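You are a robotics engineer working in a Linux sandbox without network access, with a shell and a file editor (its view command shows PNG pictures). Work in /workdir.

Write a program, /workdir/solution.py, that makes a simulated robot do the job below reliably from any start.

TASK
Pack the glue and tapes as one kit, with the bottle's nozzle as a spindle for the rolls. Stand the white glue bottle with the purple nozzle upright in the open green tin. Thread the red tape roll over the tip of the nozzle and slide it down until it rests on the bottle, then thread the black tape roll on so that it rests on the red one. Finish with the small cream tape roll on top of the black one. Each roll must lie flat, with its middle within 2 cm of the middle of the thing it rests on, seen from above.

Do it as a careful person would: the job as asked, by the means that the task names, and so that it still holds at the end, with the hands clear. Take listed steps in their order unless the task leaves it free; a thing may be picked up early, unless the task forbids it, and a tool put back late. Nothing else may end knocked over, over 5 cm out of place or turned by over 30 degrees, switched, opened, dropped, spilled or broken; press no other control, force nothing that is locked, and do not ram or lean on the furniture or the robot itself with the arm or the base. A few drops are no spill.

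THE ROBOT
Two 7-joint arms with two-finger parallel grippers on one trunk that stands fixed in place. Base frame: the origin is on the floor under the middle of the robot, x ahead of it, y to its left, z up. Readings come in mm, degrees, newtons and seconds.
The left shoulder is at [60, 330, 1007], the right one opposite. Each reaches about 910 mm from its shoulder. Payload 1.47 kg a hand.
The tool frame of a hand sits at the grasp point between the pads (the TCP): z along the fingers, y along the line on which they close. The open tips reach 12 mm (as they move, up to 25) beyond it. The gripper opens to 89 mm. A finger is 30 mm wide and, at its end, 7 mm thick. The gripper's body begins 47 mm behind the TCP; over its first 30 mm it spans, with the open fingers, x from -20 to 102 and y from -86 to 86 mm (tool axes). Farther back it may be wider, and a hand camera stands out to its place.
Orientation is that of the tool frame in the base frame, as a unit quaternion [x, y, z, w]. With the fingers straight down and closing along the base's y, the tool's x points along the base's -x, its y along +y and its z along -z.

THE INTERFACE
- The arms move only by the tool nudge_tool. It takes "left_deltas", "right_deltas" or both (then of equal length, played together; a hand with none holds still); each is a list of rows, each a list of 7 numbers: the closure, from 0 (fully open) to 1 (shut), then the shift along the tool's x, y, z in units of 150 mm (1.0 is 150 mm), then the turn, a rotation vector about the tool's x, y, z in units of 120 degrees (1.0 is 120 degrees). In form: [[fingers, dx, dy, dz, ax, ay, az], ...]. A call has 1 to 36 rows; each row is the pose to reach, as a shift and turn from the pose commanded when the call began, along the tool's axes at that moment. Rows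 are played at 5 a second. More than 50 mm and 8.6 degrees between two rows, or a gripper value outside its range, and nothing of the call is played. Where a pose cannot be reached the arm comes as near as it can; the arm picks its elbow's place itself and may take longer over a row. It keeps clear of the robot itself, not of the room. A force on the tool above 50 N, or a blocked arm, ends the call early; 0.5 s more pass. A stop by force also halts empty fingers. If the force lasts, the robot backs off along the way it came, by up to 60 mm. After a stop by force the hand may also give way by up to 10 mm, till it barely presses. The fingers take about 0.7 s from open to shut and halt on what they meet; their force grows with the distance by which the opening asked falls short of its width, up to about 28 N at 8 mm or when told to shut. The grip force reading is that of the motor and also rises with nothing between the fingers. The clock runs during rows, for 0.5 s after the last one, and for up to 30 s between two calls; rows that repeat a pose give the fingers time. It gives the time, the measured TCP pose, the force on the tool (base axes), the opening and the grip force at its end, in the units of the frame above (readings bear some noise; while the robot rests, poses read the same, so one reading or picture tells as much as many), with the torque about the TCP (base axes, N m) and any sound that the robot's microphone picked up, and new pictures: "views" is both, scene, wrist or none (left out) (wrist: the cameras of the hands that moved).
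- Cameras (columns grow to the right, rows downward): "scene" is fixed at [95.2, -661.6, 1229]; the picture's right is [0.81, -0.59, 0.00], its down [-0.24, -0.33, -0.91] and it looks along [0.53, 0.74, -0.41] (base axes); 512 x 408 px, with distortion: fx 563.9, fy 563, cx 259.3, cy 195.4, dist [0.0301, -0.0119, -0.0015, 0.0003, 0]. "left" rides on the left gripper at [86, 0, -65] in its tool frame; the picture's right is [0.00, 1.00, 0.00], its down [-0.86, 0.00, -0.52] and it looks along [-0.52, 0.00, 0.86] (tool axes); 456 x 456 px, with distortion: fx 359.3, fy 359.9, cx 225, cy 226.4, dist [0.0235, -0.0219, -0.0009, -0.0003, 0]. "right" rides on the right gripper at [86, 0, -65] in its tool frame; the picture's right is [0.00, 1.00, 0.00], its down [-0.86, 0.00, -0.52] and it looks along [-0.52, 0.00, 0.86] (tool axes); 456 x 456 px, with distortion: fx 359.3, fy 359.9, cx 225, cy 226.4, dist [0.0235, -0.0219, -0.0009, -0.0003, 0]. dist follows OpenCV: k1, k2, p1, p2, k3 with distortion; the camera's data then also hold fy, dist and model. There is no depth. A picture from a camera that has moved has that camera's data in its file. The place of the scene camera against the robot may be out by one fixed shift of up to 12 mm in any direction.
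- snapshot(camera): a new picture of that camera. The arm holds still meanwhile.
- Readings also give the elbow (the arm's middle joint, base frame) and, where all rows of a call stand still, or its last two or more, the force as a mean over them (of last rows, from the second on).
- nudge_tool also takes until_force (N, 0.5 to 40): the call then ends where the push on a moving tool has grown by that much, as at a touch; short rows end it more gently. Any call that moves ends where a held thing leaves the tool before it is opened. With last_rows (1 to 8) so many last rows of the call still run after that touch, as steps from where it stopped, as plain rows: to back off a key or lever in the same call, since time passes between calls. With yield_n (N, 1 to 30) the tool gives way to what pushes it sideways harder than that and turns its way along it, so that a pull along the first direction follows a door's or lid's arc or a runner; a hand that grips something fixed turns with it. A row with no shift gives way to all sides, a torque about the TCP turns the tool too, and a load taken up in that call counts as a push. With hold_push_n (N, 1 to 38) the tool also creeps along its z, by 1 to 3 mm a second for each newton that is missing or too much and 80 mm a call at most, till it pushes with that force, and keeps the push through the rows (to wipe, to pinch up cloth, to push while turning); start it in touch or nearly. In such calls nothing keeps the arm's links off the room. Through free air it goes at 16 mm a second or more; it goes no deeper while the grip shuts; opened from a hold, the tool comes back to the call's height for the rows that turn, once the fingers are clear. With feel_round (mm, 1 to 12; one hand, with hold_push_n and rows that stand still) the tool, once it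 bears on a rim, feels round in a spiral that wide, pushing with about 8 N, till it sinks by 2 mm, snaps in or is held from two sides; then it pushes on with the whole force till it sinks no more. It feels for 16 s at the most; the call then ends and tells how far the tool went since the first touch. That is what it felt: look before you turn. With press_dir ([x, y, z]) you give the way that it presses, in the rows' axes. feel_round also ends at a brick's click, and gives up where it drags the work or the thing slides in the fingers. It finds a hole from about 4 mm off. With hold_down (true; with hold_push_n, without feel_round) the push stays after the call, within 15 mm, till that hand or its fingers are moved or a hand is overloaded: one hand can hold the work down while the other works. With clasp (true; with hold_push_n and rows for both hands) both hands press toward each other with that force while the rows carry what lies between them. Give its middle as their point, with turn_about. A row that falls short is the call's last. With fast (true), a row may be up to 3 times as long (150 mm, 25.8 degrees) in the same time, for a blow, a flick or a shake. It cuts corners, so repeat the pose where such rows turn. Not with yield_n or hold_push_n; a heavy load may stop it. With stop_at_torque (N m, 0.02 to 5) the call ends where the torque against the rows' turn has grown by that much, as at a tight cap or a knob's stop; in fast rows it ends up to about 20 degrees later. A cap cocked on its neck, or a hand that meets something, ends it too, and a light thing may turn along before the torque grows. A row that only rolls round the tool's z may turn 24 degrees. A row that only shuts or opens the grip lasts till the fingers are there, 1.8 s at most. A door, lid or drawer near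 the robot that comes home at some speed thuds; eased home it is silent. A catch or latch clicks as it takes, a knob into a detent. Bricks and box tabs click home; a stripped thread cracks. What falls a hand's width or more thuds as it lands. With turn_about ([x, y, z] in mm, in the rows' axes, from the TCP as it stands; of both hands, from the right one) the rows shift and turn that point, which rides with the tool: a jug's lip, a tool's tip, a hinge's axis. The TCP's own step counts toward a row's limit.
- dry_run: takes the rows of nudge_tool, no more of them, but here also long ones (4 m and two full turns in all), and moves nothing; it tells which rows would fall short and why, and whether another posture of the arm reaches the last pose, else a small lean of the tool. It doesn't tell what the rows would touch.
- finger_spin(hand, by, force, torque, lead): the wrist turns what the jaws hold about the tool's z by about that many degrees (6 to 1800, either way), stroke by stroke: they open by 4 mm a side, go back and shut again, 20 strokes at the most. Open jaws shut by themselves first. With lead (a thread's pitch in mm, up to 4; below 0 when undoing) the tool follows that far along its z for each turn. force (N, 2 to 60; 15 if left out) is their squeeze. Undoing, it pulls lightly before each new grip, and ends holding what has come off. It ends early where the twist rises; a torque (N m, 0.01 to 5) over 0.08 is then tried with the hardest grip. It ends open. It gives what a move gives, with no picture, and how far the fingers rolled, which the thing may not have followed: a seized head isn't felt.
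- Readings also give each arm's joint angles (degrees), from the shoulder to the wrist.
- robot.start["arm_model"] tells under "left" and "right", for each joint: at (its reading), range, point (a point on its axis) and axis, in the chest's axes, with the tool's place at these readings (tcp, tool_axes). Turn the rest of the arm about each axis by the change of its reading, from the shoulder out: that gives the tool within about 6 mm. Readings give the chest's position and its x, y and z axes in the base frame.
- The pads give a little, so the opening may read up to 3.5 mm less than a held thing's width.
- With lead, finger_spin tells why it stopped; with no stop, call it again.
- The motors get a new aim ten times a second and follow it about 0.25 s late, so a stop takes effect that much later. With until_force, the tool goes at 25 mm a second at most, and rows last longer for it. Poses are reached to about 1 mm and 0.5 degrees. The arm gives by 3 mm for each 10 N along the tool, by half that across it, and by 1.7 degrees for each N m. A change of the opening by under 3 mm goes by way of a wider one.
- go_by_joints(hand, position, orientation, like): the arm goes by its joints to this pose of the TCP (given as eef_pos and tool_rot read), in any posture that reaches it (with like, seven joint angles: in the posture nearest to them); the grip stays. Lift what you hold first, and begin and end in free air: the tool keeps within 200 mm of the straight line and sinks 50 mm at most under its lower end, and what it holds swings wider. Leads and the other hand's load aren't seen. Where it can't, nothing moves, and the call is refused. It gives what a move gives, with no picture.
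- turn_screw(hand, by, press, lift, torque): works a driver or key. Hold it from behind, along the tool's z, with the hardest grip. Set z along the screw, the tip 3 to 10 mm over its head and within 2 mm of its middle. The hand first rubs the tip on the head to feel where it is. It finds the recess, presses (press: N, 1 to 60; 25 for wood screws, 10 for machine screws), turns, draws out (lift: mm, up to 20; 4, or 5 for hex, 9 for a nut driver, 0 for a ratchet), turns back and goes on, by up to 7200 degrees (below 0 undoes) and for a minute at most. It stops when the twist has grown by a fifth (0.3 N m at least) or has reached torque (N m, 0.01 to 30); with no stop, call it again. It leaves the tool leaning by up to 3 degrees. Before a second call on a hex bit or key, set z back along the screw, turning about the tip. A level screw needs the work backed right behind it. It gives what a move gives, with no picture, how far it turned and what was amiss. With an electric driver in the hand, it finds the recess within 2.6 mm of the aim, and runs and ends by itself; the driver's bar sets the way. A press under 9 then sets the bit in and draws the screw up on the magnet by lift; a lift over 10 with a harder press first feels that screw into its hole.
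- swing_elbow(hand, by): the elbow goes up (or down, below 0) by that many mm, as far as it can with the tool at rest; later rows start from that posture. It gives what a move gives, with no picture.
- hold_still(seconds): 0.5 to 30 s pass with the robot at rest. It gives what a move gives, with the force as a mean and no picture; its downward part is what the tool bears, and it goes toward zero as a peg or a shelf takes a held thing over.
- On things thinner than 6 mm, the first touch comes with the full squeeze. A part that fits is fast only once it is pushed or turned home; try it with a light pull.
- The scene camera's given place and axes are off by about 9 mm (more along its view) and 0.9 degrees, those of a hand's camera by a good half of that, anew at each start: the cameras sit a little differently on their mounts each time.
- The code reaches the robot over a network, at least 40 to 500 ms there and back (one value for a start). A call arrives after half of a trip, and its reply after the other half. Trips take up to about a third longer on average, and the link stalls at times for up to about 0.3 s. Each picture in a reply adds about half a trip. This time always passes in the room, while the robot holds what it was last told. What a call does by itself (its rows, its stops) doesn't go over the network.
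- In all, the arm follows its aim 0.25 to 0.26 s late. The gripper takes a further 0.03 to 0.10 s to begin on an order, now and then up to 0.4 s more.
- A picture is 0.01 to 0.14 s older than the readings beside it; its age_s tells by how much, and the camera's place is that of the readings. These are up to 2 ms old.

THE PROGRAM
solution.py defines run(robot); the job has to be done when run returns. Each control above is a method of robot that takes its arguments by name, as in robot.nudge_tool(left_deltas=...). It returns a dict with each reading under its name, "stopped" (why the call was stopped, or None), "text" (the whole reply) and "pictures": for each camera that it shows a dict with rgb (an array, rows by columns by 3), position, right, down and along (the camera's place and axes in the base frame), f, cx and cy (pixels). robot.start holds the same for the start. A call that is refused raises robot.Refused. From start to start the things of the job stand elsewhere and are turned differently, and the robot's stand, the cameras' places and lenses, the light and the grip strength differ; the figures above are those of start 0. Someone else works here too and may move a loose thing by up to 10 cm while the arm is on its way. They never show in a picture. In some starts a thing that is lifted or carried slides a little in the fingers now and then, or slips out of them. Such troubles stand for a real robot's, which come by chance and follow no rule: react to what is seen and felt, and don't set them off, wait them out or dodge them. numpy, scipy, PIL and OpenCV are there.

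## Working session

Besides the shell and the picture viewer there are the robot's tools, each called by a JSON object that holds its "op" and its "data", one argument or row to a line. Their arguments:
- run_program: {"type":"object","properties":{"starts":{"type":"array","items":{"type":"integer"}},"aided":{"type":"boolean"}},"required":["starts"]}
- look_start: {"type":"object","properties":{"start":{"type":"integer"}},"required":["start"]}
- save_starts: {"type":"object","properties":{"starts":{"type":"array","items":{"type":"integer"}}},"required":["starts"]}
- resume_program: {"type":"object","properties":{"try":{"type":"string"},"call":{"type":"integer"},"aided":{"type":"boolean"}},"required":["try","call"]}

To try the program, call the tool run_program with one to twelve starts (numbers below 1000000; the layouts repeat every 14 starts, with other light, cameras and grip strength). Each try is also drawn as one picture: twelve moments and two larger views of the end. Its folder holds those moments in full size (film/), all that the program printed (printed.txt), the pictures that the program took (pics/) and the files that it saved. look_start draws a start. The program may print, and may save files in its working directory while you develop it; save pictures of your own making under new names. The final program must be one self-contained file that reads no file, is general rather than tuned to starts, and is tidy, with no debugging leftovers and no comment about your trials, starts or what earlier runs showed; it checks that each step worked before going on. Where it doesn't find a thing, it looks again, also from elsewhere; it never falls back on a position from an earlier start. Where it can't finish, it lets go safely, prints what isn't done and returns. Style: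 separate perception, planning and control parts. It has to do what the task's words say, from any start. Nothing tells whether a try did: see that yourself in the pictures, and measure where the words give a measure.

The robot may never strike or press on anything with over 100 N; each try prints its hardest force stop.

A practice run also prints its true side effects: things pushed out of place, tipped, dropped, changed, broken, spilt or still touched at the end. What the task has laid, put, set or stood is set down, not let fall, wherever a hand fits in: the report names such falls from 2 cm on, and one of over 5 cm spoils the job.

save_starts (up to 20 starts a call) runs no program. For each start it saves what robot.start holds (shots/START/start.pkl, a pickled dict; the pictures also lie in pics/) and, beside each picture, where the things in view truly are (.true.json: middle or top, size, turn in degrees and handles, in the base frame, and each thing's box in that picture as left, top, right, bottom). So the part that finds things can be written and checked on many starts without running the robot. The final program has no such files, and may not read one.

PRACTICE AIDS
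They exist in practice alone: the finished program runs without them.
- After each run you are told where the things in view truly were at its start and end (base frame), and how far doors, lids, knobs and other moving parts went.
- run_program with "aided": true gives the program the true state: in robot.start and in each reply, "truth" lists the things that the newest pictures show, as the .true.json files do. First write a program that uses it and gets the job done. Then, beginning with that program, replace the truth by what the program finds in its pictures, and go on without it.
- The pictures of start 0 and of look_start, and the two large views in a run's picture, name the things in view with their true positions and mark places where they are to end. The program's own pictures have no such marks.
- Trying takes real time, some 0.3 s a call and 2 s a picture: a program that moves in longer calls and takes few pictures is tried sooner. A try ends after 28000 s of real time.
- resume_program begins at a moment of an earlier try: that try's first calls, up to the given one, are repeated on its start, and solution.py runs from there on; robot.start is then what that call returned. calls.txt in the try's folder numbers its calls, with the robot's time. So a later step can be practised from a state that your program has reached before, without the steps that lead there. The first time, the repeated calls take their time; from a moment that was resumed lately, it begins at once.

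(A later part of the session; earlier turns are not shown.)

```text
truly, at the start (base frame, mm): glue bottle middle [715.0, -363.0, 820.0], turned -178.0 degrees; battery tin top [666.0, 21.0, 754.0], turned -125.0 degrees; insulating tape middle [671.0, 258.0, 759.0], turned 140.0 degrees; insulating tape middle [862.0, 298.0, 759.0], turned -89.0 degrees; paper tape roll middle [698.0, -278.0, 760.0], turned 83.0 degrees; battery tin middle [666.0, 21.0, 775.0], turned -125.0 degrees
truly, at the end (base frame, mm): glue bottle middle [715.0, -363.0, 820.0], turned -178.0 degrees; battery tin top [666.0, 21.0, 754.0], turned -125.0 degrees; insulating tape middle [671.0, 258.0, 759.0], turned 140.0 degrees; insulating tape middle [862.0, 298.0, 759.0], turned -89.0 degrees; paper tape roll middle [698.0, -278.0, 760.0], turned 83.0 degrees
truly, parts that move: transmitter power switch slides from 0 (shut) to 8 (open) mm: 0 at the start, 0 to 0 on the way, 0 at the end; bind button slides from 0 (shut) to 2 (open) mm: -0 at the start, -0 to -0 on the way, -0 at the end; roll trim slider slides from -8 (shut) to 8 (open) mm: -0 at the start, -0 to -0 on the way, -0 at the end; pitch stick turns from 0 (shut) to 24 (open) degrees: 0 at the start, 0 to 0 on the way, 0 at the end; pitch trim slider slides from -8 (shut) to 8 (open) mm: -0 at the start, -0 to -0 on the way, -0 at the end; roll gimbal turns from 0 (shut) to 24 (open) degrees: -0 at the start, -0 to -0 on the way, -0 at the end; right channel knob turns from 0 (shut) to 270 (open) degrees: 0 at the start, 0 to 0 on the way, 0 at the end; throttle trim slider slides from -8 (shut) to 8 (open) mm: -0 at the start, -0 to -0 on the way, -0 at the end
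z0.2 J[11, -4, -2, 116, -7, 38, 13]
      T glu [715, -363, 820] t0 | ins [671, 258, 759] t0 | ins [862, 298, 759] t0 | pap [698, -278, 760] t0 | bat [666, 21, 775] t0
#2 snaps l t3.9 [620, 255, 1070] w88.7 Fz0.2 J[11, -4, -2, 116, -7, 38, 13] pic
#3 go_by l t7.0 [697, 332, 950] w88.7 Fz0.5 J[-7, 22, 1, 99, 34, 46, -74]
#4 snaps l t7.0 [697, 332, 950] w88.7 Fz0.5 J[-7, 22, 1, 99, 34, 46, -74] pic
#5 go_by l t9.9 [718, 191, 950] w88.7 Fz0.9 J[12, 34, 0, 76, -1, 60, 6]
#6 snaps l t9.9 [718, 191, 950] w88.7 Fz0.9 J[12, 34, 0, 76, -1, 60, 6] pic
#7 go_by l t12.7 [646, 158, 950] w88.7 Fz0.6 J[24, 17, -1, 104, -35, 46, 78]
#8 snaps l t12.7 [646, 158, 950] w88.7 Fz0.6 J[24, 17, -1, 104, -35, 46, 78] pic
#9 go_by l t15.4 [644, 312, 950] w88.7 Fz0.3 J[-16, 9, 7, 131, -59, -13, 47]
#10 snaps l t15.4 [644, 312, 950] w88.7 Fz0.3 J[-16, 9, 7, 131, -59, -13, 47] pic
#11 go_by l t17.7 [560, 40, 1070] w88.7 Fz0.3 J[31, -4, 1, 118, -13, 32, 20]
#12 snaps l t17.7 [560, 40, 1070] w88.7 Fz0.3 J[31, -4, 1, 118, -13, 32, 20] pic
#13 go_by l t20.6 [430, 379, 1070] w88.7 Fz0.6 J[-9, -36, 0, 139, 4, 58, -10]
      T glu [715, -363, 820] t0 | ins [671, 258, 759] t0 | ins [862, 298, 759] t0 | pap [698, -278, 760] t0
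#14 go_by r t24.0 [620, -255, 1070] w88.7 Fz0.9 J[10, -4, -1, 116, -7, 39, 13]
      T glu [715, -363, 820] t0 | ins [671, 258, 759] t0 | ins [862, 298, 759] t0 | pap [698, -278, 760] t0 | bat [666, 21, 775] t0
#15 snaps r t24.0 [620, -255, 1070] w88.7 Fz0.9 J[10, -4, -1, 116, -7, 39, 13] pic
#16 go_by r t26.7 [709, -200, 950] w88.7 Fz-0.1 J[18, 26, -1, 93, -32, 47, 72]
#17 snaps r t26.7 [709, -200, 950] w88.7 Fz-0.1 J[18, 26, -1, 93, -32, 47, 72] pic
#18 go_by r t29.6 [757, -334, 950] w88.7 Fz-0.2 J[-1, 40, 1, 66, 1, 64, -5]
#19 snaps r t29.6 [757, -334, 950] w88.7 Fz-0.2 J[-1, 40, 1, 66, 1, 64, -5] pic
#20 go_by r t32.3 [694, -381, 950] w88.7 Fz0.1 J[-12, 22, 1, 98, 34, 47, -76]
#21 snaps r t32.3 [694, -381, 950] w88.7 Fz0.1 J[-12, 22, 1, 98, 34, 47, -76] pic
#22 go_by r t34.8 [660, -229, 949] w88.7 Fz-0.7 J[33, 13, -16, 129, 43, -10, -31]
#23 snaps r t34.8 [660, -229, 949] w88.7 Fz-0.7 J[33, 13, -16, 129, 43, -10, -31] pic
#24 go_by r t37.2 [560, -40, 1070] w88.7 Fz-0.5 J[36, -4, -5, 118, -13, 32, 20]
#25 snaps r t37.2 [560, -40, 1070] w88.7 Fz-0.5 J[36, -4, -5, 118, -13, 32, 20] pic
#26 go_by r t39.6 [430, -380, 1070] w88.7 Fz0.1 J[-9, -37, 0, 139, 3, 58, -10]
      T glu [715, -363, 820] t0 | ins [671, 258, 759] t0 | ins [862, 298, 759] t0 | pap [698, -278, 760] t0

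start 6: the program ran to its end; ended at 42 s after 26 calls; force stops 0; side effects: none; picture: runs/007_start6/film.png
truly, at the start (base frame, mm): glue bottle middle [803.0, -406.0, 820.0], turned 103.0 degrees; battery tin top [720.0, 20.0, 754.0], turned -90.0 degrees; insulating tape middle [596.0, 106.0, 759.0], turned -110.0 degrees; insulating tape middle [858.0, 306.0, 759.0], turned 62.0 degrees; paper tape roll middle [570.0, -190.0, 760.0], turned 6.0 degrees
truly, at the end (base frame, mm): glue bottle middle [803.0, -406.0, 820.0], turned 103.0 degrees; battery tin top [720.0, 20.0, 754.0], turned -90.0 degrees; insulating tape middle [596.0, 106.0, 759.0], turned -110.0 degrees; insulating tape middle [858.0, 306.0, 759.0], turned 62.0 degrees; paper tape roll middle [570.0, -190.0, 760.0], turned 6.0 degrees
truly, parts that move: transmitter power switch slides from 0 (shut) to 8 (open) mm: 0 at the start, 0 to 0 on the way, 0 at the end; roll trim slider slides from -8 (shut) to 8 (open) mm: -0 at the start, -0 to -0 on the way, -0 at the end; bind button slides from 0 (shut) to 2 (open) mm: -0 at the start, -0 to -0 on the way, -0 at the end; pitch stick turns from 0 (shut) to 24 (open) degrees: 0 at the start, 0 to 0 on the way, 0 at the end; roll gimbal turns from 0 (shut) to 24 (open) degrees: -0 at the start, -0 to -0 on the way, -0 at the end; pitch trim slider slides from -8 (shut) to 8 (open) mm: -0 at the start, -0 to -0 on the way, -0 at the end; yaw trim slider slides from -8 (shut) to 8 (open) mm: -0 at the start, -0 to -0 on the way, -0 at the end; sprung minus contact slides from 0 (shut) to 5 (open) mm: -0 at the start, -0 to -0 on the way, -0 at the end
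070] w88.8 Fz-0.5 J[17, -4, -8, 116, -8, 39, 14]
      T glu [803, -406, 820] t0 | ins [596, 106, 759] t0 | ins [858, 306, 759] t0 | pap [570, -190, 760] t0 | bat [720, 20, 775] t0
#2 snaps l t3.8 [620, 255, 1070] w88.8 Fz-0.5 J[17, -4, -8, 116, -8, 39, 14] pic
#3 go_by l t6.8 [642, 170, 950] w88.8 Fz0.3 J[10, 15, -1, 108, 36, 44, -77]
#4 snaps l t6.8 [642, 170, 950] w88.8 Fz0.3 J[10, 15, -1, 108, 36, 44, -77] pic
#5 go_by l t9.8 [622, 28, 950] w88.8 Fz0.5 J[29, 26, -1, 88, -1, 56, 6]
#6 snaps l t9.8 [622, 28, 950] w88.8 Fz0.5 J[29, 26, -1, 88, -1, 56, 6] pic
#7 go_by l t12.5 [545, 16, 950] w88.8 Fz0.3 J[42, 12, -2, 112, -36, 45, 81]
#8 snaps l t12.5 [545, 16, 950] w88.8 Fz0.3 J[42, 12, -2, 112, -36, 45, 81] pic
#9 go_by l t14.9 [585, 166, 950] w88.8 Fz-0.8 J[8, 4, -3, 138, -58, -16, 45]
#10 snaps l t14.9 [585, 166, 950] w88.8 Fz-0.8 J[8, 4, -3, 138, -58, -16, 45] pic
#11 go_by l t17.1 [560, 40, 1070] w88.8 Fz0.1 J[31, -4, 0, 118, -12, 32, 20]
#12 snaps l t17.1 [560, 40, 1070] w88.8 Fz0.1 J[31, -4, 0, 118, -12, 32, 20] pic
#13 go_by l t19.2 [430, 380, 1070] w88.8 Fz-0.3 J[-9, -37, 0, 139, 3, 58, -10]
      T glu [803, -406, 820] t0 | ins [596, 106, 759] t0 | ins [858, 306, 759] t0 | pap [570, -190, 760] t0
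#14 go_by r t22.4 [620, -255, 1070] w88.6 Fz0.1 J[4, -4, 5, 116, -6, 39, 12]
      T glu [803, -406, 820] t0 | ins [596, 106, 759] t0 | ins [858, 306, 759] t0 | pap [570, -190, 760] t0 | bat [720, 20, 775] t0
#15 snaps r t22.4 [620, -255, 1070] w88.6 Fz0.1 J[4, -4, 5, 116, -6, 39, 12] pic
#16 go_by r t25.0 [566, -111, 950] w88.6 Fz0.5 J[29, 7, 1, 119, -38, 43, 80]
#17 snaps r t25.0 [566, -111, 950] w88.6 Fz0.5 J[29, 7, 1, 119, -38, 43, 80] pic
#18 go_by r t28.0 [639, -235, 950] w88.6 Fz0.9 J[6, 16, 3, 102, 0, 52, -6]
#19 snaps r t28.0 [639, -235, 950] w88.6 Fz0.9 J[6, 16, 3, 102, 0, 52, -6] pic
#20 go_by r t30.8 [585, -292, 950] w88.6 Fz-0.3 J[-7, 3, 3, 123, 38, 44, -84]
#21 snaps r t30.8 [585, -292, 950] w88.6 Fz-0.3 J[-7, 3, 3, 123, 38, 44, -84] pic
#22 go_by r t36.0 [524, -150, 950] w88.6 Fz0.8 J[3, -6, 9, 136, -117, -3, 116]
#23 snaps r t36.0 [524, -150, 950] w88.6 Fz0.8 J[3, -6, 9, 136, -117, -3, 116] pic
#24 go_by r t39.2 [560, -40, 1069] w88.6 Fz-0.4 J[27, -4, 5, 118, -12, 32, 20]
#25 snaps r t39.2 [560, -40, 1069] w88.6 Fz-0.4 J[27, -4, 5, 118, -12, 32, 20] pic
#26 go_by r t42.0 [430, -380, 1070] w88.6 Fz-0.7 J[-9, -37, 0, 139, 4, 58, -10]
      T glu [803, -406, 820] t0 | ins [596, 106, 759] t0 | ins [858, 306, 759] t0 | pap [570, -190, 760] t0

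start 7: the program ran to its end; ended at 39 s after 26 calls; force stops 0; side effects: none; picture: runs/007_start7/film.png
truly, at the start (base frame, mm): glue bottle middle [706.0, -168.0, 820.0], turned 56.0 degrees; battery tin top [685.0, 24.0, 754.0], turned 130.0 degrees; insulating tape middle [605.0, 352.0, 759.0], turned -69.0 degrees; insulating tape middle [719.0, 455.0, 759.0], turned 11.0 degrees; paper tape roll middle [673.0, -317.0, 760.0], turned 163.0 degrees; battery tin middle [685.0, 24.0, 775.0], turned 130.0 degrees
truly, at the end (base frame, mm): glue bottle middle [706.0, -168.0, 820.0], turned 56.0 degrees; battery tin top [685.0, 24.0, 754.0], turned 130.0 degrees; insulating tape middle [605.0, 352.0, 759.0], turned -69.0 degrees; insulating tape middle [719.0, 455.0, 759.0], turned 11.0 degrees; paper tape roll middle [673.0, -317.0, 760.0], turned 163.0 degrees
truly, parts that move: transmitter power switch slides from 0 (shut) to 8 (open) mm: 0 at the start, 0 to 0 on the way, 0 at the end
 9, -2, 115, 37, 43, -80] pic
#5 go_by l t9.3 [662, 293, 950] w88.5 Fz-0.6 J[5, 19, -2, 98, -1, 53, 6]
      T glu [706, -168, 820] t0 | ins [605, 352, 759] t0 | ins [719, 455, 759] t0 | pap [673, -317, 760] t0 | bat [685, 24, 775] t0
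#6 snaps l t9.3 [662, 293, 950] w88.5 Fz-0.6 J[5, 19, -2, 98, -1, 53, 6] pic
#7 go_by l t11.7 [596, 249, 950] w88.5 Fz-0.7 J[18, 6, -1, 120, -37, 44, 83]
#8 snaps l t11.7 [596, 249, 950] w88.5 Fz-0.7 J[18, 6, -1, 120, -37, 44, 83] pic
#9 go_by l t16.4 [569, 402, 950] w88.5 Fz0.5 J[0, -3, 0, 133, 116, -2, -114]
#10 snaps l t16.4 [569, 402, 950] w88.5 Fz0.5 J[0, -3, 0, 133, 116, -2, -114] pic
#11 go_by l t20.1 [560, 40, 1069] w88.5 Fz-0.2 J[22, -4, 9, 118, -12, 32, 20]
#12 snaps l t20.1 [560, 40, 1069] w88.5 Fz-0.2 J[22, -4, 9, 118, -12, 32, 20] pic
#13 go_by l t21.8 [430, 380, 1070] w88.5 Fz-0.4 J[-9, -37, 0, 139, 3, 58, -10]
      T glu [706, -168, 820] t0 | ins [605, 352, 759] t0 | ins [719, 455, 759] t0 | pap [673, -317, 760] t0
#14 go_by r t25.0 [620, -255, 1070] w88.7 Fz-0.3 J[4, -4, 5, 116, -7, 38, 13]
      T glu [706, -168, 820] t0 | ins [605, 352, 759] t0 | ins [719, 455, 759] t0 | pap [673, -317, 760] t0 | bat [685, 24, 775] t0
#15 snaps r t25.0 [620, -255, 1070] w88.7 Fz-0.3 J[4, -4, 5, 116, -7, 38, 13] pic
#16 go_by r t27.1 [689, -240, 950] w88.7 Fz0.1 J[15, 21, -1, 99, -34, 46, 74]
#17 snaps r t27.1 [689, -240, 950] w88.7 Fz0.1 J[15, 21, -1, 99, -34, 46, 74] pic
#18 go_by r t29.5 [729, -377, 950] w88.7 Fz-0.1 J[-4, 33, 0, 77, 1, 60, -6]
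#19 snaps r t29.5 [729, -377, 950] w88.7 Fz-0.1 J[-4, 33, 0, 77, 1, 60, -6] pic
#20 go_by r t31.8 [663, -420, 950] w88.7 Fz0.1 J[-18, 17, 3, 105, 34, 46, -78]
      T glu [706, -168, 820] t0 | ins [605, 352, 759] t0 | ins [719, 455, 759] t0 | pap [673, -317, 760] t0
#21 snaps r t31.8 [663, -420, 950] w88.7 Fz0.1 J[-18, 17, 3, 105, 34, 46, -78] pic
#22 go_by r t33.8 [638, -266, 950] w88.7 Fz0.6 J[29, 9, -13, 132, 56, -12, -44]
      T glu [706, -168, 820] t0 | ins [605, 352, 759] t0 | ins [719, 455, 759] t0 | pap [673, -317, 760] t0 | bat [685, 24, 775] t0
#23 snaps r t33.8 [638, -266, 950] w88.7 Fz0.6 J[29, 9, -13, 132, 56, -12, -44] pic
#24 go_by r t36.0 [560, -40, 1071] w88.7 Fz0.8 J[33, -4, -2, 118, -12, 32, 20]
#25 snaps r t36.0 [560, -40, 1071] w88.7 Fz0.8 J[33, -4, -2, 118, -12, 32, 20] pic
#26 go_by r t38.5 [431, -380, 1070] w88.7 Fz-0.7 J[-9, -36, 0, 139, 3, 58, -11]
      T glu [706, -168, 820] t0 | ins [605, 352, 759] t0 | ins [719, 455, 759] t0 | pap [673, -317, 760] t0

start 8: the program ran to its end; ended at 39 s after 26 calls; force stops 0; side effects: none; picture: runs/007_start8/film.png
truly, at the start (base frame, mm): glue bottle middle [608.0, -388.0, 820.0], turned 176.0 degrees; battery tin top [532.0, -96.0, 754.0], turned -178.0 degrees; insulating tape middle [495.0, 66.0, 759.0], turned 18.0 degrees; insulating tape middle [642.0, 119.0, 759.0], turned -129.0 degrees; paper tape roll middle [582.0, -308.0, 760.0], turned -130.0 degrees; battery tin middle [532.0, -96.0, 775.0], turned -178.0 degrees
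truly, at the end (base frame, mm): glue bottle middle [608.0, -388.0, 820.0], turned 176.0 degrees; battery tin top [532.0, -96.0, 754.0], turned -178.0 degrees; insulating tape middle [495.0, 66.0, 759.0], turned 18.0 degrees; insulating tape middle [642.0, 119.0, 759.0], turned -129.0 degrees; paper tape roll middle [582.0, -308.0, 760.0], turned -130.0 degrees; battery tin middle [532.0, -96.0, 775.0], turned -178.0 degrees
truly, parts that move: transmitter power switch slides from 0 (shut) to 8 (open) mm: 0 at the start, 0 to 0 on the way, 0 at the end; roll trim slider slides from -8 (shut) to 8 (open) mm: -0 at the start, -0 to -0 on the way, -0 at the end; yaw trim slider slides from -8 (shut) to 8 (open) mm: -0 at the start, -0 to -0 on the way, -0 at the end; pitch stick turns from 0 (shut) to 24 (open) degrees: 0 at the start, 0 to 0 on the way, 0 at the end; pitch trim slider slides from -8 (shut) to 8 (open) mm: -0 at the start, -0 to -0 on the way, -0 at the end; throttle stick turns from -24 (shut) to 24 (open) degrees: -24 at the start, -24 to -24 on the way, -24 at the end; throttle trim slider slides from -8 (shut) to 8 (open) mm: -0 at the start, -0 to -0 on the way, -0 at the end; roll gimbal turns from 0 (shut) to 24 (open) degrees: -0 at the start, -0 to -0 on the way, -0 at the end
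#1 go_by l t3.8 [620, 255, 1070] w88.7 Fz0.1 J[9, -4, 0, 116, -7, 39, 13]
      T glu [608, -388, 820] t0 | ins [495, 66, 759] t0 | ins [642, 119, 759] t0 | pap [582, -308, 760] t0 | bat [532, -96, 775] t0
#2 snaps l t3.8 [620, 255, 1070] w88.7 Fz0.1 J[9, -4, 0, 116, -7, 39, 13] pic
#3 go_by l t6.7 [684, 186, 950] w88.7 Fz0.3 J[5, 22, 2, 98, 33, 45, -74]
#4 snaps l t6.7 [684, 186, 950] w88.7 Fz0.3 J[5, 22, 2, 98, 33, 45, -74] pic
#5 go_by l t9.2 [672, 43, 949] w88.7 Fz-1.5 J[26, 34, 0, 75, -1, 61, 6]
#6 snaps l t9.2 [672, 43, 949] w88.7 Fz-1.5 J[26, 34, 0, 75, -1, 61, 6] pic
#7 go_by l t11.6 [595, 27, 950] w88.7 Fz-0.3 J[38, 18, -2, 104, -34, 46, 78]
#8 snaps l t11.6 [595, 27, 950] w88.7 Fz-0.3 J[38, 18, -2, 104, -34, 46, 78] pic
#9 go_by l t13.8 [628, 178, 950] w88.7 Fz-0.3 J[-6, 10, 11, 131, -54, -12, 42]
#10 snaps l t13.8 [628, 178, 950] w88.7 Fz-0.3 J[-6, 10, 11, 131, -54, -12, 42] pic
#11 go_by l t15.7 [560, 40, 1070] w88.7 Fz-1.2 J[32, -4, 0, 118, -13, 32, 21]
#12 snaps l t15.7 [560, 40, 1070] w88.7 Fz-1.2 J[32, -4, 0, 118, -13, 32, 21] pic
#13 go_by l t17.4 [430, 380, 1070] w88.7 Fz-0.2 J[-9, -37, 0, 139, 4, 58, -11]
#14 go_by r t21.5 [620, -255, 1070] w88.9 Fz-0.4 J[12, -4, -4, 116, -7, 38, 13]
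#15 snaps r t21.5 [620, -255, 1070] w88.9 Fz-0.4 J[12, -4, -4, 116, -7, 38, 13] pic
#16 go_by r t23.8 [596, -230, 950] w88.9 Fz0.7 J[16, 5, 1, 120, -38, 43, 81]
#17 snaps r t23.8 [596, -230, 950] w88.9 Fz0.7 J[16, 5, 1, 120, -38, 43, 81] pic
#18 go_by r t26.4 [639, -368, 950] w88.9 Fz-0.2 J[-6, 15, 2, 104, 1, 52, -7]
#19 snaps r t26.4 [639, -368, 950] w88.9 Fz-0.2 J[-6, 15, 2, 104, 1, 52, -7] pic
#20 go_by r t28.9 [573, -411, 950] w88.9 Fz0.5 J[-21, 2, 4, 124, 38, 44, -85]
#21 snaps r t28.9 [573, -411, 950] w88.9 Fz0.5 J[-21, 2, 4, 124, 38, 44, -85] pic
#22 go_by r t33.9 [547, -258, 950] w88.9 Fz-0.5 J[-11, -6, 10, 136, -122, -4, 121]
#23 snaps r t33.9 [547, -258, 950] w88.9 Fz-0.5 J[-11, -6, 10, 136, -122, -4, 121] pic
#24 go_by r t36.9 [560, -40, 1070] w88.9 Fz-0.2 J[20, -4, 11, 119, -11, 31, 19]
#25 snaps r t36.9 [560, -40, 1070] w88.9 Fz-0.2 J[20, -4, 11, 119, -11, 31, 19] pic
#26 go_by r t38.5 [430, -380, 1070] w88.9 Fz-0.9 J[-9, -37, 0, 139, 3, 58, -10]

start 9: the program ran to its end; ended at 38 s after 26 calls; force stops 0; side effects: none; picture: runs/007_start9/film.png
truly, at the start (base frame, mm): glue bottle middle [626.0, -53.0, 820.0], turned 173.0 degrees; battery tin top [713.0, 91.0, 754.0], turned 90.0 degrees; insulating tape middle [648.0, 357.0, 759.0], turned 65.0 degrees; insulating tape middle [615.0, 246.0, 759.0], turned -137.0 degrees; paper tape roll middle [653.0, -151.0, 760.0], turned -136.0 degrees; battery tin middle [713.0, 91.0, 775.0], turned 90.0 degrees
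truly, at the end (base frame, mm): glue bottle middle [626.0, -53.0, 820.0], turned 173.0 degrees; battery tin top [713.0, 91.0, 754.0], turned 90.0 degrees; insulating tape middle [648.0, 357.0, 759.0], turned 65.0 degrees; insulating tape middle [615.0, 246.0, 759.0], turned -137.0 degrees; paper tape roll middle [653.0, -151.0, 760.0], turned -136.0 degrees
9.0 Fz0.0 J[14, -4, -5, 116, -8, 39, 14]
      T glu [626, -53, 820] t0 | ins [648, 357, 759] t0 | ins [615, 246, 759] t0 | pap [653, -151, 760] t0 | bat [713, 91, 775] t0
#2 snaps l t3.7 [620, 255, 1070] w89.0 Fz0.0 J[14, -4, -5, 116, -8, 39, 14] pic
#3 go_by l t6.7 [644, 319, 950] w89.0 Fz-0.5 J[-8, 12, 2, 112, 35, 44, -78]
#4 snaps l t6.7 [644, 319, 950] w89.0 Fz-0.5 J[-8, 12, 2, 112, 35, 44, -78] pic
#5 go_by l t9.4 [660, 177, 950] w89.0 Fz1.0 J[15, 22, -1, 93, -1, 55, 7]
#6 snaps l t9.4 [660, 177, 950] w89.0 Fz1.0 J[15, 22, -1, 93, -1, 55, 7] pic
#7 go_by l t12.0 [588, 147, 950] w89.0 Fz0.4 J[27, 8, -1, 116, -37, 44, 82]
#8 snaps l t12.0 [588, 147, 950] w89.0 Fz0.4 J[27, 8, -1, 116, -37, 44, 82] pic
#9 go_by l t14.2 [589, 302, 950] w89.0 Fz-1.2 J[7, 0, -17, 142, -57, -17, 43]
#10 snaps l t14.2 [589, 302, 950] w89.0 Fz-1.2 J[7, 0, -17, 142, -57, -17, 43] pic
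#11 go_by l t17.0 [560, 41, 1070] w89.0 Fz-0.3 J[29, -4, 3, 118, -12, 32, 20]
#12 snaps l t17.0 [560, 41, 1070] w89.0 Fz-0.3 J[29, -4, 3, 118, -12, 32, 20] pic
#13 go_by l t19.6 [431, 379, 1070] w89.0 Fz0.2 J[-9, -36, -1, 139, 4, 58, -11]
      T glu [626, -53, 820] t0 | ins [648, 357, 759] t0 | ins [615, 246, 759] t0 | pap [653, -151, 760] t0
#14 go_by r t23.4 [620, -255, 1070] w88.8 Fz-0.7 J[18, -4, -9, 116, -8, 38, 14]
#15 snaps r t23.4 [620, -255, 1070] w88.8 Fz-0.7 J[18, -4, -9, 116, -8, 38, 14] pic
#16 go_by r t25.7 [647, -72, 950] w88.8 Fz0.5 J[31, 22, -1, 98, -33, 46, 74]
      T glu [626, -53, 820] t0 | ins [648, 357, 759] t0 | ins [615, 246, 759] t0 | pap [653, -151, 760] t0 | bat [713, 91, 775] t0
#17 snaps r t25.7 [647, -72, 950] w88.8 Fz0.5 J[31, 22, -1, 98, -33, 46, 74] pic
#18 go_by r t28.3 [723, -194, 950] w88.8 Fz0.2 J[11, 35, 1, 74, 1, 61, -6]
#19 snaps r t28.3 [723, -194, 950] w88.8 Fz0.2 J[11, 35, 1, 74, 1, 61, -6] pic
#20 go_by r t30.9 [670, -253, 950] w88.8 Fz0.1 J[0, 18, 0, 104, 35, 46, -78]
#21 snaps r t30.9 [670, -253, 950] w88.8 Fz0.1 J[0, 18, 0, 104, 35, 46, -78] pic
#22 go_by r t33.3 [606, -112, 950] w88.8 Fz-0.6 J[40, 10, -8, 130, 58, -12, -46]
#23 snaps r t33.3 [606, -112, 950] w88.8 Fz-0.6 J[40, 10, -8, 130, 58, -12, -46] pic
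#24 go_by r t35.7 [560, -40, 1070] w88.8 Fz0.0 J[36, -4, -4, 118, -13, 32, 21]
#25 snaps r t35.7 [560, -40, 1070] w88.8 Fz0.0 J[36, -4, -4, 118, -13, 32, 21] pic
#26 go_by r t37.6 [430, -380, 1070] w88.8 Fz0.0 J[-9, -37, 0, 139, 4, 58, -11]
      T glu [626, -53, 820] t0 | ins [648, 357, 759] t0 | ins [615, 246, 759] t0 | pap [653, -151, 760] t0

start 10: the program ran to its end; ended at 34 s after 26 calls; force stops 0; side effects: none; picture: runs/007_start10/film.png
truly, at the start (base frame, mm): glue bottle middle [827.0, -253.0, 820.0], turned -6.0 degrees; battery tin top [674.0, 28.0, 754.0], turned 117.0 degrees; insulating tape middle [720.0, 222.0, 759.0], turned 12.0 degrees; insulating tape middle [723.0, 428.0, 759.0], turned -92.0 degrees; paper tape roll middle [759.0, -270.0, 760.0], turned -166.0 degrees
truly, at the end (base frame, mm): glue bottle middle [827.0, -253.0, 820.0], turned -6.0 degrees; battery tin top [674.0, 28.0, 754.0], turned 117.0 degrees; insulating tape middle [720.0, 222.0, 759.0], turned 12.0 degrees; insulating tape middle [723.0, 428.0, 759.0], turned -92.0 degrees; paper tape roll middle [759.0, -270.0, 760.0], turned -166.0 degrees
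truly, parts that move: transmitter power switch slides from 0 (shut) to 8 (open) mm: 0 at the start, 0 to 0 on the way, 0 at the end; roll trim slider slides from -8 (shut) to 8 (open) mm: -0 at the start, -0 to -0 on the way, -0 at the end; bind button slides from 0 (shut) to 2 (open) mm: -0 at the start, -0 to -0 on the way, -0 at the end; pitch stick turns from 0 (shut) to 24 (open) degrees: 0 at the start, 0 to 0 on the way, 0 at the end; roll gimbal turns from 0 (shut) to 24 (open) degrees: -0 at the start, -0 to -0 on the way, -0 at the end; pitch trim slider slides from -8 (shut) to 8 (open) mm: -0 at the start, -0 to -0 on the way, -0 at the end; yaw trim slider slides from -8 (shut) to 8 (open) mm: -0 at the start, -0 to -0 on the way, -0 at the end; throttle trim slider slides from -8 (shut) to 8 (open) mm: -0 at the start, -0 to -0 on the way, -0 at the end
w88.9 Fz0.3 J[15, -4, -6, 116, -8, 39, 14]
      T glu [827, -253, 820] t0 | ins [720, 222, 759] t0 | ins [723, 428, 759] t0 | pap [759, -270, 760] t0 | bat [674, 28, 775] t0
#2 snaps l t3.7 [620, 255, 1070] w88.9 Fz0.3 J[15, -4, -6, 116, -8, 39, 14] pic
#3 go_by l t6.2 [749, 295, 950] w88.9 Fz1.2 J[-4, 32, 2, 84, 30, 49, -69]
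#4 snaps l t6.2 [749, 295, 950] w88.9 Fz1.2 J[-4, 32, 2, 84, 30, 49, -69] pic
#5 go_by l t8.5 [764, 152, 951] w88.9 Fz0.4 J[15, 50, -1, 49, 0, 71, 5]
#6 snaps l t8.5 [764, 152, 951] w88.9 Fz0.4 J[15, 50, -1, 49, 0, 71, 5] pic
#7 go_by l t10.7 [691, 124, 950] w88.9 Fz-0.5 J[26, 27, -1, 91, -32, 49, 74]
#8 snaps l t10.7 [691, 124, 950] w88.9 Fz-0.5 J[26, 27, -1, 91, -32, 49, 74] pic
#9 go_by l t13.2 [695, 277, 950] w88.9 Fz-0.2 J[-17, 16, 21, 126, -3, -9, -5]
#10 snaps l t13.2 [695, 277, 950] w88.9 Fz-0.2 J[-17, 16, 21, 126, -3, -9, -5] pic
#11 go_by l t15.0 [560, 40, 1070] w88.9 Fz0.1 J[32, -4, 0, 118, -12, 32, 20]
#12 snaps l t15.0 [560, 40, 1070] w88.9 Fz0.1 J[32, -4, 0, 118, -12, 32, 20] pic
#13 go_by l t16.7 [430, 381, 1070] w88.9 Fz0.0 J[-9, -37, -1, 139, 4, 58, -11]
      T glu [827, -253, 820] t0 | ins [720, 222, 759] t0 | ins [723, 428, 759] t0 | pap [759, -270, 760] t0
#14 go_by r t19.9 [620, -254, 1070] w88.9 Fz-0.2 J[-1, -4, 10, 116, -6, 38, 12]
      T glu [827, -253, 820] t0 | ins [720, 222, 759] t0 | ins [723, 428, 759] t0 | pap [759, -270, 760] t0 | bat [674, 28, 775] t0
#15 snaps r t19.9 [620, -254, 1070] w88.9 Fz-0.2 J[-1, -4, 10, 116, -6, 38, 12] pic
#16 go_by r t21.9 [770, -192, 950] w88.9 Fz-0.5 J[17, 39, 0, 72, -30, 53, 67]
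#17 snaps r t21.9 [770, -192, 950] w88.9 Fz-0.5 J[17, 39, 0, 72, -30, 53, 67] pic
#18 go_by r t24.2 [789, -330, 950] w88.9 Fz0.5 J[0, 51, 1, 47, 0, 72, -5]
#19 snaps r t24.2 [789, -330, 950] w88.9 Fz0.5 J[0, 51, 1, 47, 0, 72, -5] pic
#20 go_by r t26.4 [755, -373, 950] w88.9 Fz0.1 J[-10, 34, 0, 81, 31, 52, -72]
#21 snaps r t26.4 [755, -373, 950] w88.9 Fz0.1 J[-10, 34, 0, 81, 31, 52, -72] pic
#22 go_by r t29.5 [722, -222, 950] w88.9 Fz0.3 J[14, 21, -10, 115, -41, -4, 43]
#23 snaps r t29.5 [722, -222, 950] w88.9 Fz0.3 J[14, 21, -10, 115, -41, -4, 43] pic
#24 go_by r t31.8 [561, -41, 1070] w88.9 Fz-0.4 J[28, -4, 3, 118, -12, 31, 20]
#25 snaps r t31.8 [561, -41, 1070] w88.9 Fz-0.4 J[28, -4, 3, 118, -12, 31, 20] pic
#26 go_by r t34.3 [430, -379, 1070] w88.9 Fz1.1 J[-9, -37, 0, 139, 3, 58, -10]
      T glu [827, -253, 820] t0 | ins [720, 222, 759] t0 | ins [723, 428, 759] t0 | pap [759, -270, 760] t0

start 11: the program ran to its end; ended at 43 s after 26 calls; force stops 0; side effects: none; picture: runs/007_start11/film.png
truly, at the start (base frame, mm): glue bottle middle [668.0, -79.0, 820.0], turned -65.0 degrees; battery tin top [525.0, 64.0, 754.0], turned 20.0 degrees; insulating tape middle [580.0, 314.0, 759.0], turned 139.0 degrees; insulating tape middle [640.0, 454.0, 759.0], turned -107.0 degrees; paper tape roll middle [594.0, -70.0, 760.0], turned 28.0 degrees; battery tin middle [525.0, 64.0, 775.0], turned 20.0 degrees
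truly, at the end (base frame, mm): glue bottle middle [668.0, -79.0, 820.0], turned -65.0 degrees; battery tin top [525.0, 64.0, 754.0], turned 20.0 degrees; insulating tape middle [580.0, 314.0, 759.0], turned 139.0 degrees; insulating tape middle [640.0, 454.0, 759.0], turned -107.0 degrees; paper tape roll middle [594.0, -70.0, 760.0], turned 28.0 degrees; battery tin middle [525.0, 64.0, 775.0], turned 20.0 degrees
truly, parts that move: transmitter power switch slides from 0 (shut) to 8 (open) mm: 0 at the start, 0 to 0 on the way, 0 at the end; roll trim slider slides from -8 (shut) to 8 (open) mm: -0 at the start, -0 to -0 on the way, -0 at the end; roll gimbal turns from 0 (shut) to 24 (open) degrees: -0 at the start, -0 to -0 on the way, -0 at the end; yaw trim slider slides from -8 (shut) to 8 (open) mm: -0 at the start, -0 to -0 on the way, -0 at the end; bind button slides from 0 (shut) to 2 (open) mm: -0 at the start, -0 to -0 on the way, -0 at the end; sprung minus contact slides from 0 (shut) to 5 (open) mm: -0 at the start, -0 to -0 on the way, -0 at the end
#1 go_by l t4.1 [620, 255, 1070] w88.7 Fz0.0 J[16, -4, -7, 116, -8, 39, 14]
      T glu [668, -79, 820] t0 | ins [580, 314, 759] t0 | ins [640, 454, 759] t0 | pap [594, -70, 760] t0 | bat [525, 64, 775] t0
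#2 snaps l t4.1 [620, 255, 1070] w88.7 Fz0.0 J[16, -4, -7, 116, -8, 39, 14] pic
#3 go_by l t7.1 [599, 390, 950] w88.7 Fz-0.5 J[-13, 5, -1, 121, 37, 42, -80]
#4 snaps l t7.1 [599, 390, 950] w88.7 Fz-0.5 J[-13, 5, -1, 121, 37, 42, -80] pic
#5 go_by l t9.9 [632, 250, 950] w88.7 Fz0.7 J[9, 14, -1, 104, -1, 51, 7]
#6 snaps l t9.9 [632, 250, 950] w88.7 Fz0.7 J[9, 14, -1, 104, -1, 51, 7] pic
#7 go_by l t12.6 [564, 212, 950] w88.7 Fz-0.5 J[24, 1, -3, 124, -38, 44, 85]
#8 snaps l t12.6 [564, 212, 950] w88.7 Fz-0.5 J[24, 1, -3, 124, -38, 44, 85] pic
#9 go_by l t17.7 [548, 366, 950] w88.7 Fz-1.0 J[16, -7, -11, 138, 119, -4, -118]
#10 snaps l t17.7 [548, 366, 950] w88.7 Fz-1.0 J[16, -7, -11, 138, 119, -4, -118] pic
#11 go_by l t21.6 [560, 40, 1070] w88.7 Fz-1.3 J[20, -4, 11, 118, -12, 32, 20]
#12 snaps l t21.6 [560, 40, 1070] w88.7 Fz-1.3 J[20, -4, 11, 118, -12, 32, 20] pic
#13 go_by l t24.1 [431, 380, 1070] w88.7 Fz-0.1 J[-9, -37, 0, 139, 3, 58, -11]
#14 go_by r t28.0 [620, -255, 1070] w89.0 Fz0.3 J[15, -4, -6, 116, -8, 38, 14]
#15 snaps r t28.0 [620, -255, 1070] w89.0 Fz0.3 J[15, -4, -6, 116, -8, 38, 14] pic
#16 go_by r t30.4 [576, 7, 950] w89.0 Fz0.0 J[40, 18, -1, 104, -35, 45, 76]
#17 snaps r t30.4 [576, 7, 950] w89.0 Fz0.0 J[40, 18, -1, 104, -35, 45, 76] pic
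#18 go_by r t33.1 [670, -102, 950] w89.0 Fz0.0 J[20, 29, 0, 83, 1, 58, -6]
#19 snaps r t33.1 [670, -102, 950] w89.0 Fz0.0 J[20, 29, 0, 83, 1, 58, -6] pic
#20 go_by r t35.7 [627, -168, 950] w89.0 Fz-0.2 J[6, 14, 3, 110, 35, 45, -80]
#21 snaps r t35.7 [627, -168, 950] w89.0 Fz-0.2 J[6, 14, 3, 110, 35, 45, -80] pic
#22 go_by r t38.0 [542, -39, 950] w89.0 Fz0.1 J[46, 6, -3, 134, 62, -14, -49]
#23 snaps r t38.0 [542, -39, 950] w89.0 Fz0.1 J[46, 6, -3, 134, 62, -14, -49] pic
#24 go_by r t40.6 [560, -40, 1070] w89.0 Fz0.0 J[31, -4, 0, 118, -12, 31, 20]
#25 snaps r t40.6 [560, -40, 1070] w89.0 Fz0.0 J[31, -4, 0, 118, -12, 31, 20] pic
#26 go_by r t43.3 [431, -379, 1070] w89.0 Fz-0.2 J[-9, -36, 0, 139, 4, 58, -10]

start 12: the program ran to its end; ended at 40 s after 26 calls; force stops 0; side effects: none; picture: runs/007_start12/film.png
truly, at the start (base frame, mm): glue bottle middle [819.0, -393.0, 820.0], turned -106.0 degrees; battery tin top [625.0, 189.0, 754.0], turned 113.0 degrees; insulating tape middle [838.0, 255.0, 759.0], turned 101.0 degrees; insulating tape middle [632.0, 410.0, 759.0], turned 15.0 degrees; paper tape roll middle [599.0, -56.0, 760.0], turned -124.0 degrees; battery tin middle [625.0, 189.0, 775.0], turned 113.0 degrees
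truly, at the end (base frame, mm): glue bottle middle [819.0, -393.0, 820.0], turned -106.0 degrees; battery tin top [625.0, 189.0, 754.0], turned 113.0 degrees; insulating tape middle [838.0, 255.0, 759.0], turned 101.0 degrees; insulating tape middle [632.0, 410.0, 759.0], turned 15.0 degrees; paper tape roll middle [599.0, -56.0, 760.0], turned -124.0 degrees; battery tin middle [625.0, 189.0, 775.0], turned 113.0 degrees
truly, parts that move: transmitter power switch slides from 0 (shut) to 8 (open) mm: 0 at the start, 0 to 0 on the way, 0 at the end; bind button slides from 0 (shut) to 2 (open) mm: -0 at the start, -0 to -0 on the way, -0 at the end; front right motor turns from 0 (shut) to 360 (open) degrees: -0 at the start, -0 to -0 on the way, -0 at the end; yaw trim slider slides from -8 (shut) to 8 (open) mm: -0 at the start, -0 to -0 on the way, -0 at the end; roll trim slider slides from -8 (shut) to 8 (open) mm: -0 at the start, -0 to -0 on the way, -0 at the end; throttle stick turns from -24 (shut) to 24 (open) degrees: -24 at the start, -24 to -24 on the way, -24 at the end; pitch stick turns from 0 (shut) to 24 (open) degrees: 0 at the start, 0 to 0 on the way, 0 at the end
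#1 go_by l t4.1 [620, 256, 1070] w88.8 Fz0.0 J[16, -4, -7, 116, -8, 39, 14]
      T glu [819, -393, 820] t0 | ins [838, 255, 759] t0 | ins [632, 410, 759] t0 | pap [599, -56, 760] t0 | bat [625, 189, 775] t0
#2 snaps l t4.1 [620, 256, 1070] w88.8 Fz0.0 J[16, -4, -7, 116, -8, 39, 14] pic
#3 go_by l t7.3 [638, 489, 950] w88.8 Fz-1.6 J[-23, 15, 1, 108, 36, 44, -78]
#4 snaps l t7.3 [638, 489, 950] w88.8 Fz-1.6 J[-23, 15, 1, 108, 36, 44, -78] pic
#5 go_by l t10.2 [695, 357, 950] w88.8 Fz-0.7 J[-1, 25, -1, 89, 0, 56, 6]
#6 snaps l t10.2 [695, 357, 950] w88.8 Fz-0.7 J[-1, 25, -1, 89, 0, 56, 6] pic
#7 go_by l t13.0 [634, 307, 951] w88.8 Fz-0.8 J[12, 11, -3, 113, -36, 44, 81]
#8 snaps l t13.0 [634, 307, 951] w88.8 Fz-0.8 J[12, 11, -3, 113, -36, 44, 81] pic
#9 go_by l t15.5 [592, 456, 950] w88.8 Fz-0.4 J[-21, 3, -5, 138, -62, -16, 48]
#10 snaps l t15.5 [592, 456, 950] w88.8 Fz-0.4 J[-21, 3, -5, 138, -62, -16, 48] pic
#11 go_by l t18.3 [560, 40, 1070] w88.8 Fz0.4 J[29, -4, 3, 118, -13, 32, 20]
#12 snaps l t18.3 [560, 40, 1070] w88.8 Fz0.4 J[29, -4, 3, 118, -13, 32, 20] pic
#13 go_by l t20.4 [430, 380, 1070] w88.8 Fz0.0 J[-9, -37, 0, 139, 4, 58, -11]
#14 go_by r t23.7 [620, -255, 1070] w88.7 Fz-0.6 J[3, -4, 5, 116, -6, 38, 13]
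#15 snaps r t23.7 [620, -255, 1070] w88.7 Fz-0.6 J[3, -4, 5, 116, -6, 38, 13] pic
#16 go_by r t26.4 [579, 20, 950] w88.7 Fz0.6 J[40, 20, 0, 102, -34, 46, 75]
#17 snaps r t26.4 [579, 20, 950] w88.7 Fz0.6 J[40, 20, 0, 102, -34, 46, 75] pic
#18 go_by r t29.4 [676, -86, 950] w88.7 Fz0.6 J[21, 31, 0, 80, 1, 59, -6]
#19 snaps r t29.4 [676, -86, 950] w88.7 Fz0.6 J[21, 31, 0, 80, 1, 59, -6] pic
#20 go_by r t32.1 [634, -153, 950] w88.7 Fz0.2 J[9, 15, 1, 107, 35, 46, -79]
#21 snaps r t32.1 [634, -153, 950] w88.7 Fz0.2 J[9, 15, 1, 107, 35, 46, -79] pic
#22 go_by r t34.6 [546, -26, 950] w88.7 Fz-0.1 J[50, 7, -6, 133, 57, -14, -45]
#23 snaps r t34.6 [546, -26, 950] w88.7 Fz-0.1 J[50, 7, -6, 133, 57, -14, -45] pic
#24 go_by r t37.2 [560, -40, 1070] w88.7 Fz0.0 J[42, -4, -11, 118, -14, 32, 21]
#25 snaps r t37.2 [560, -40, 1070] w88.7 Fz0.0 J[42, -4, -11, 118, -14, 32, 21] pic
#26 go_by r t39.7 [430, -380, 1070] w88.7 Fz0.1 J[-9, -37, -1, 139, 4, 58, -11]

start 13: the program ran to its end; ended at 43 s after 26 calls; force stops 0; side effects: none; picture: runs/007_start13/film.png
truly, at the start (base frame, mm): glue bottle middle [723.0, -466.0, 820.0], turned 110.0 degrees; battery tin top [682.0, -139.0, 754.0], turned -122.0 degrees; insulating tape middle [869.0, 171.0, 759.0], turned -8.0 degrees; insulating tape middle [662.0, 149.0, 759.0], turned 118.0 degrees; paper tape roll middle [730.0, -353.0, 760.0], turned 41.0 degrees
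truly, at the end (base frame, mm): glue bottle middle [723.0, -466.0, 820.0], turned 110.0 degrees; battery tin top [682.0, -139.0, 754.0], turned -122.0 degrees; insulating tape middle [869.0, 171.0, 759.0], turned -8.0 degrees; insulating tape middle [662.0, 149.0, 759.0], turned 118.0 degrees; paper tape roll middle [730.0, -353.0, 760.0], turned 41.0 degrees
truly, parts that move: transmitter power switch slides from 0 (shut) to 8 (open) mm: 0 at the start, 0 to 0 on the way, 0 at the end; roll trim slider slides from -8 (shut) to 8 (open) mm: -0 at the start, -0 to -0 on the way, -0 at the end; pitch stick turns from 0 (shut) to 24 (open) degrees: 0 at the start, 0 to 0 on the way, 0 at the end; bind button slides from 0 (shut) to 2 (open) mm: -0 at the start, -0 to -0 on the way, -0 at the end; sprung minus contact slides from 0 (shut) to 5 (open) mm: -0 at the start, -0 to -0 on the way, -0 at the end
] t0 | pap [730, -353, 760] t0
#2 snaps l t4.0 [620, 255, 1070] w88.9 Fz0.5 J[12, -4, -3, 116, -8, 39, 14] pic
#3 go_by l t7.3 [701, 217, 950] w88.9 Fz-0.8 J[2, 24, 2, 96, 32, 46, -73]
      T glu [723, -466, 820] t0 | ins [869, 171, 759] t0 | ins [662, 149, 759] t0 | pap [730, -353, 760] t0 | bat [682, -139, 775] t0
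#4 snaps l t7.3 [701, 217, 950] w88.9 Fz-0.8 J[2, 24, 2, 96, 32, 46, -73] pic
#5 go_by l t10.6 [697, 75, 949] w88.9 Fz-0.4 J[22, 37, 0, 70, -1, 63, 6]
#6 snaps l t10.6 [697, 75, 949] w88.9 Fz-0.4 J[22, 37, 0, 70, -1, 63, 6] pic
#7 go_by l t13.6 [620, 55, 950] w88.9 Fz-0.4 J[35, 20, -2, 101, -34, 47, 77]
#8 snaps l t13.6 [620, 55, 950] w88.9 Fz-0.4 J[35, 20, -2, 101, -34, 47, 77] pic
#9 go_by l t16.4 [644, 206, 950] w88.9 Fz0.5 J[-15, 11, 18, 129, -52, -10, 39]
#10 snaps l t16.4 [644, 206, 950] w88.9 Fz0.5 J[-15, 11, 18, 129, -52, -10, 39] pic
#11 go_by l t19.0 [560, 39, 1070] w88.9 Fz-0.7 J[29, -4, 2, 118, -13, 32, 20]
#12 snaps l t19.0 [560, 39, 1070] w88.9 Fz-0.7 J[29, -4, 2, 118, -13, 32, 20] pic
#13 go_by l t21.6 [430, 380, 1070] w88.9 Fz-0.1 J[-9, -37, -1, 139, 4, 58, -11]
      T glu [723, -466, 820] t0 | ins [869, 171, 759] t0 | ins [662, 149, 759] t0 | pap [730, -353, 760] t0
#14 go_by r t25.1 [620, -255, 1070] w88.7 Fz0.0 J[14, -4, -6, 116, -8, 38, 14]
      T glu [723, -466, 820] t0 | ins [869, 171, 759] t0 | ins [662, 149, 759] t0 | pap [730, -353, 760] t0 | bat [682, -139, 775] t0
#15 snaps r t25.1 [620, -255, 1070] w88.7 Fz0.0 J[14, -4, -6, 116, -8, 38, 14] pic
#16 go_by r t27.8 [750, -277, 950] w88.7 Fz-0.4 J[10, 32, 0, 83, -31, 50, 69]
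#17 snaps r t27.8 [750, -277, 950] w88.7 Fz-0.4 J[10, 32, 0, 83, -31, 50, 69] pic
#18 go_by r t31.1 [783, -417, 950] w88.7 Fz0.7 J[-8, 51, 1, 47, 0, 72, -5]
#19 snaps r t31.1 [783, -417, 950] w88.7 Fz0.7 J[-8, 51, 1, 47, 0, 72, -5] pic
#20 go_by r t34.1 [713, -455, 950] w88.7 Fz-0.1 J[-19, 28, 2, 90, 32, 49, -74]
#21 snaps r t34.1 [713, -455, 950] w88.7 Fz-0.1 J[-19, 28, 2, 90, 32, 49, -74] pic
#22 go_by r t37.4 [698, -301, 949] w88.7 Fz0.4 J[23, 16, -21, 125, -2, -9, 9]
#23 snaps r t37.4 [698, -301, 949] w88.7 Fz0.4 J[23, 16, -21, 125, -2, -9, 9] pic
#24 go_by r t39.9 [559, -40, 1071] w88.7 Fz-0.2 J[35, -4, -3, 118, -13, 31, 21]
#25 snaps r t39.9 [559, -40, 1071] w88.7 Fz-0.2 J[35, -4, -3, 118, -13, 31, 21] pic
#26 go_by r t43.1 [431, -379, 1070] w88.7 Fz-0.3 J[-9, -37, 0, 139, 4, 58, -11]
      T glu [723, -466, 820] t0 | ins [869, 171, 759] t0 | ins [662, 149, 759] t0 | pap [730, -353, 760] t0
```

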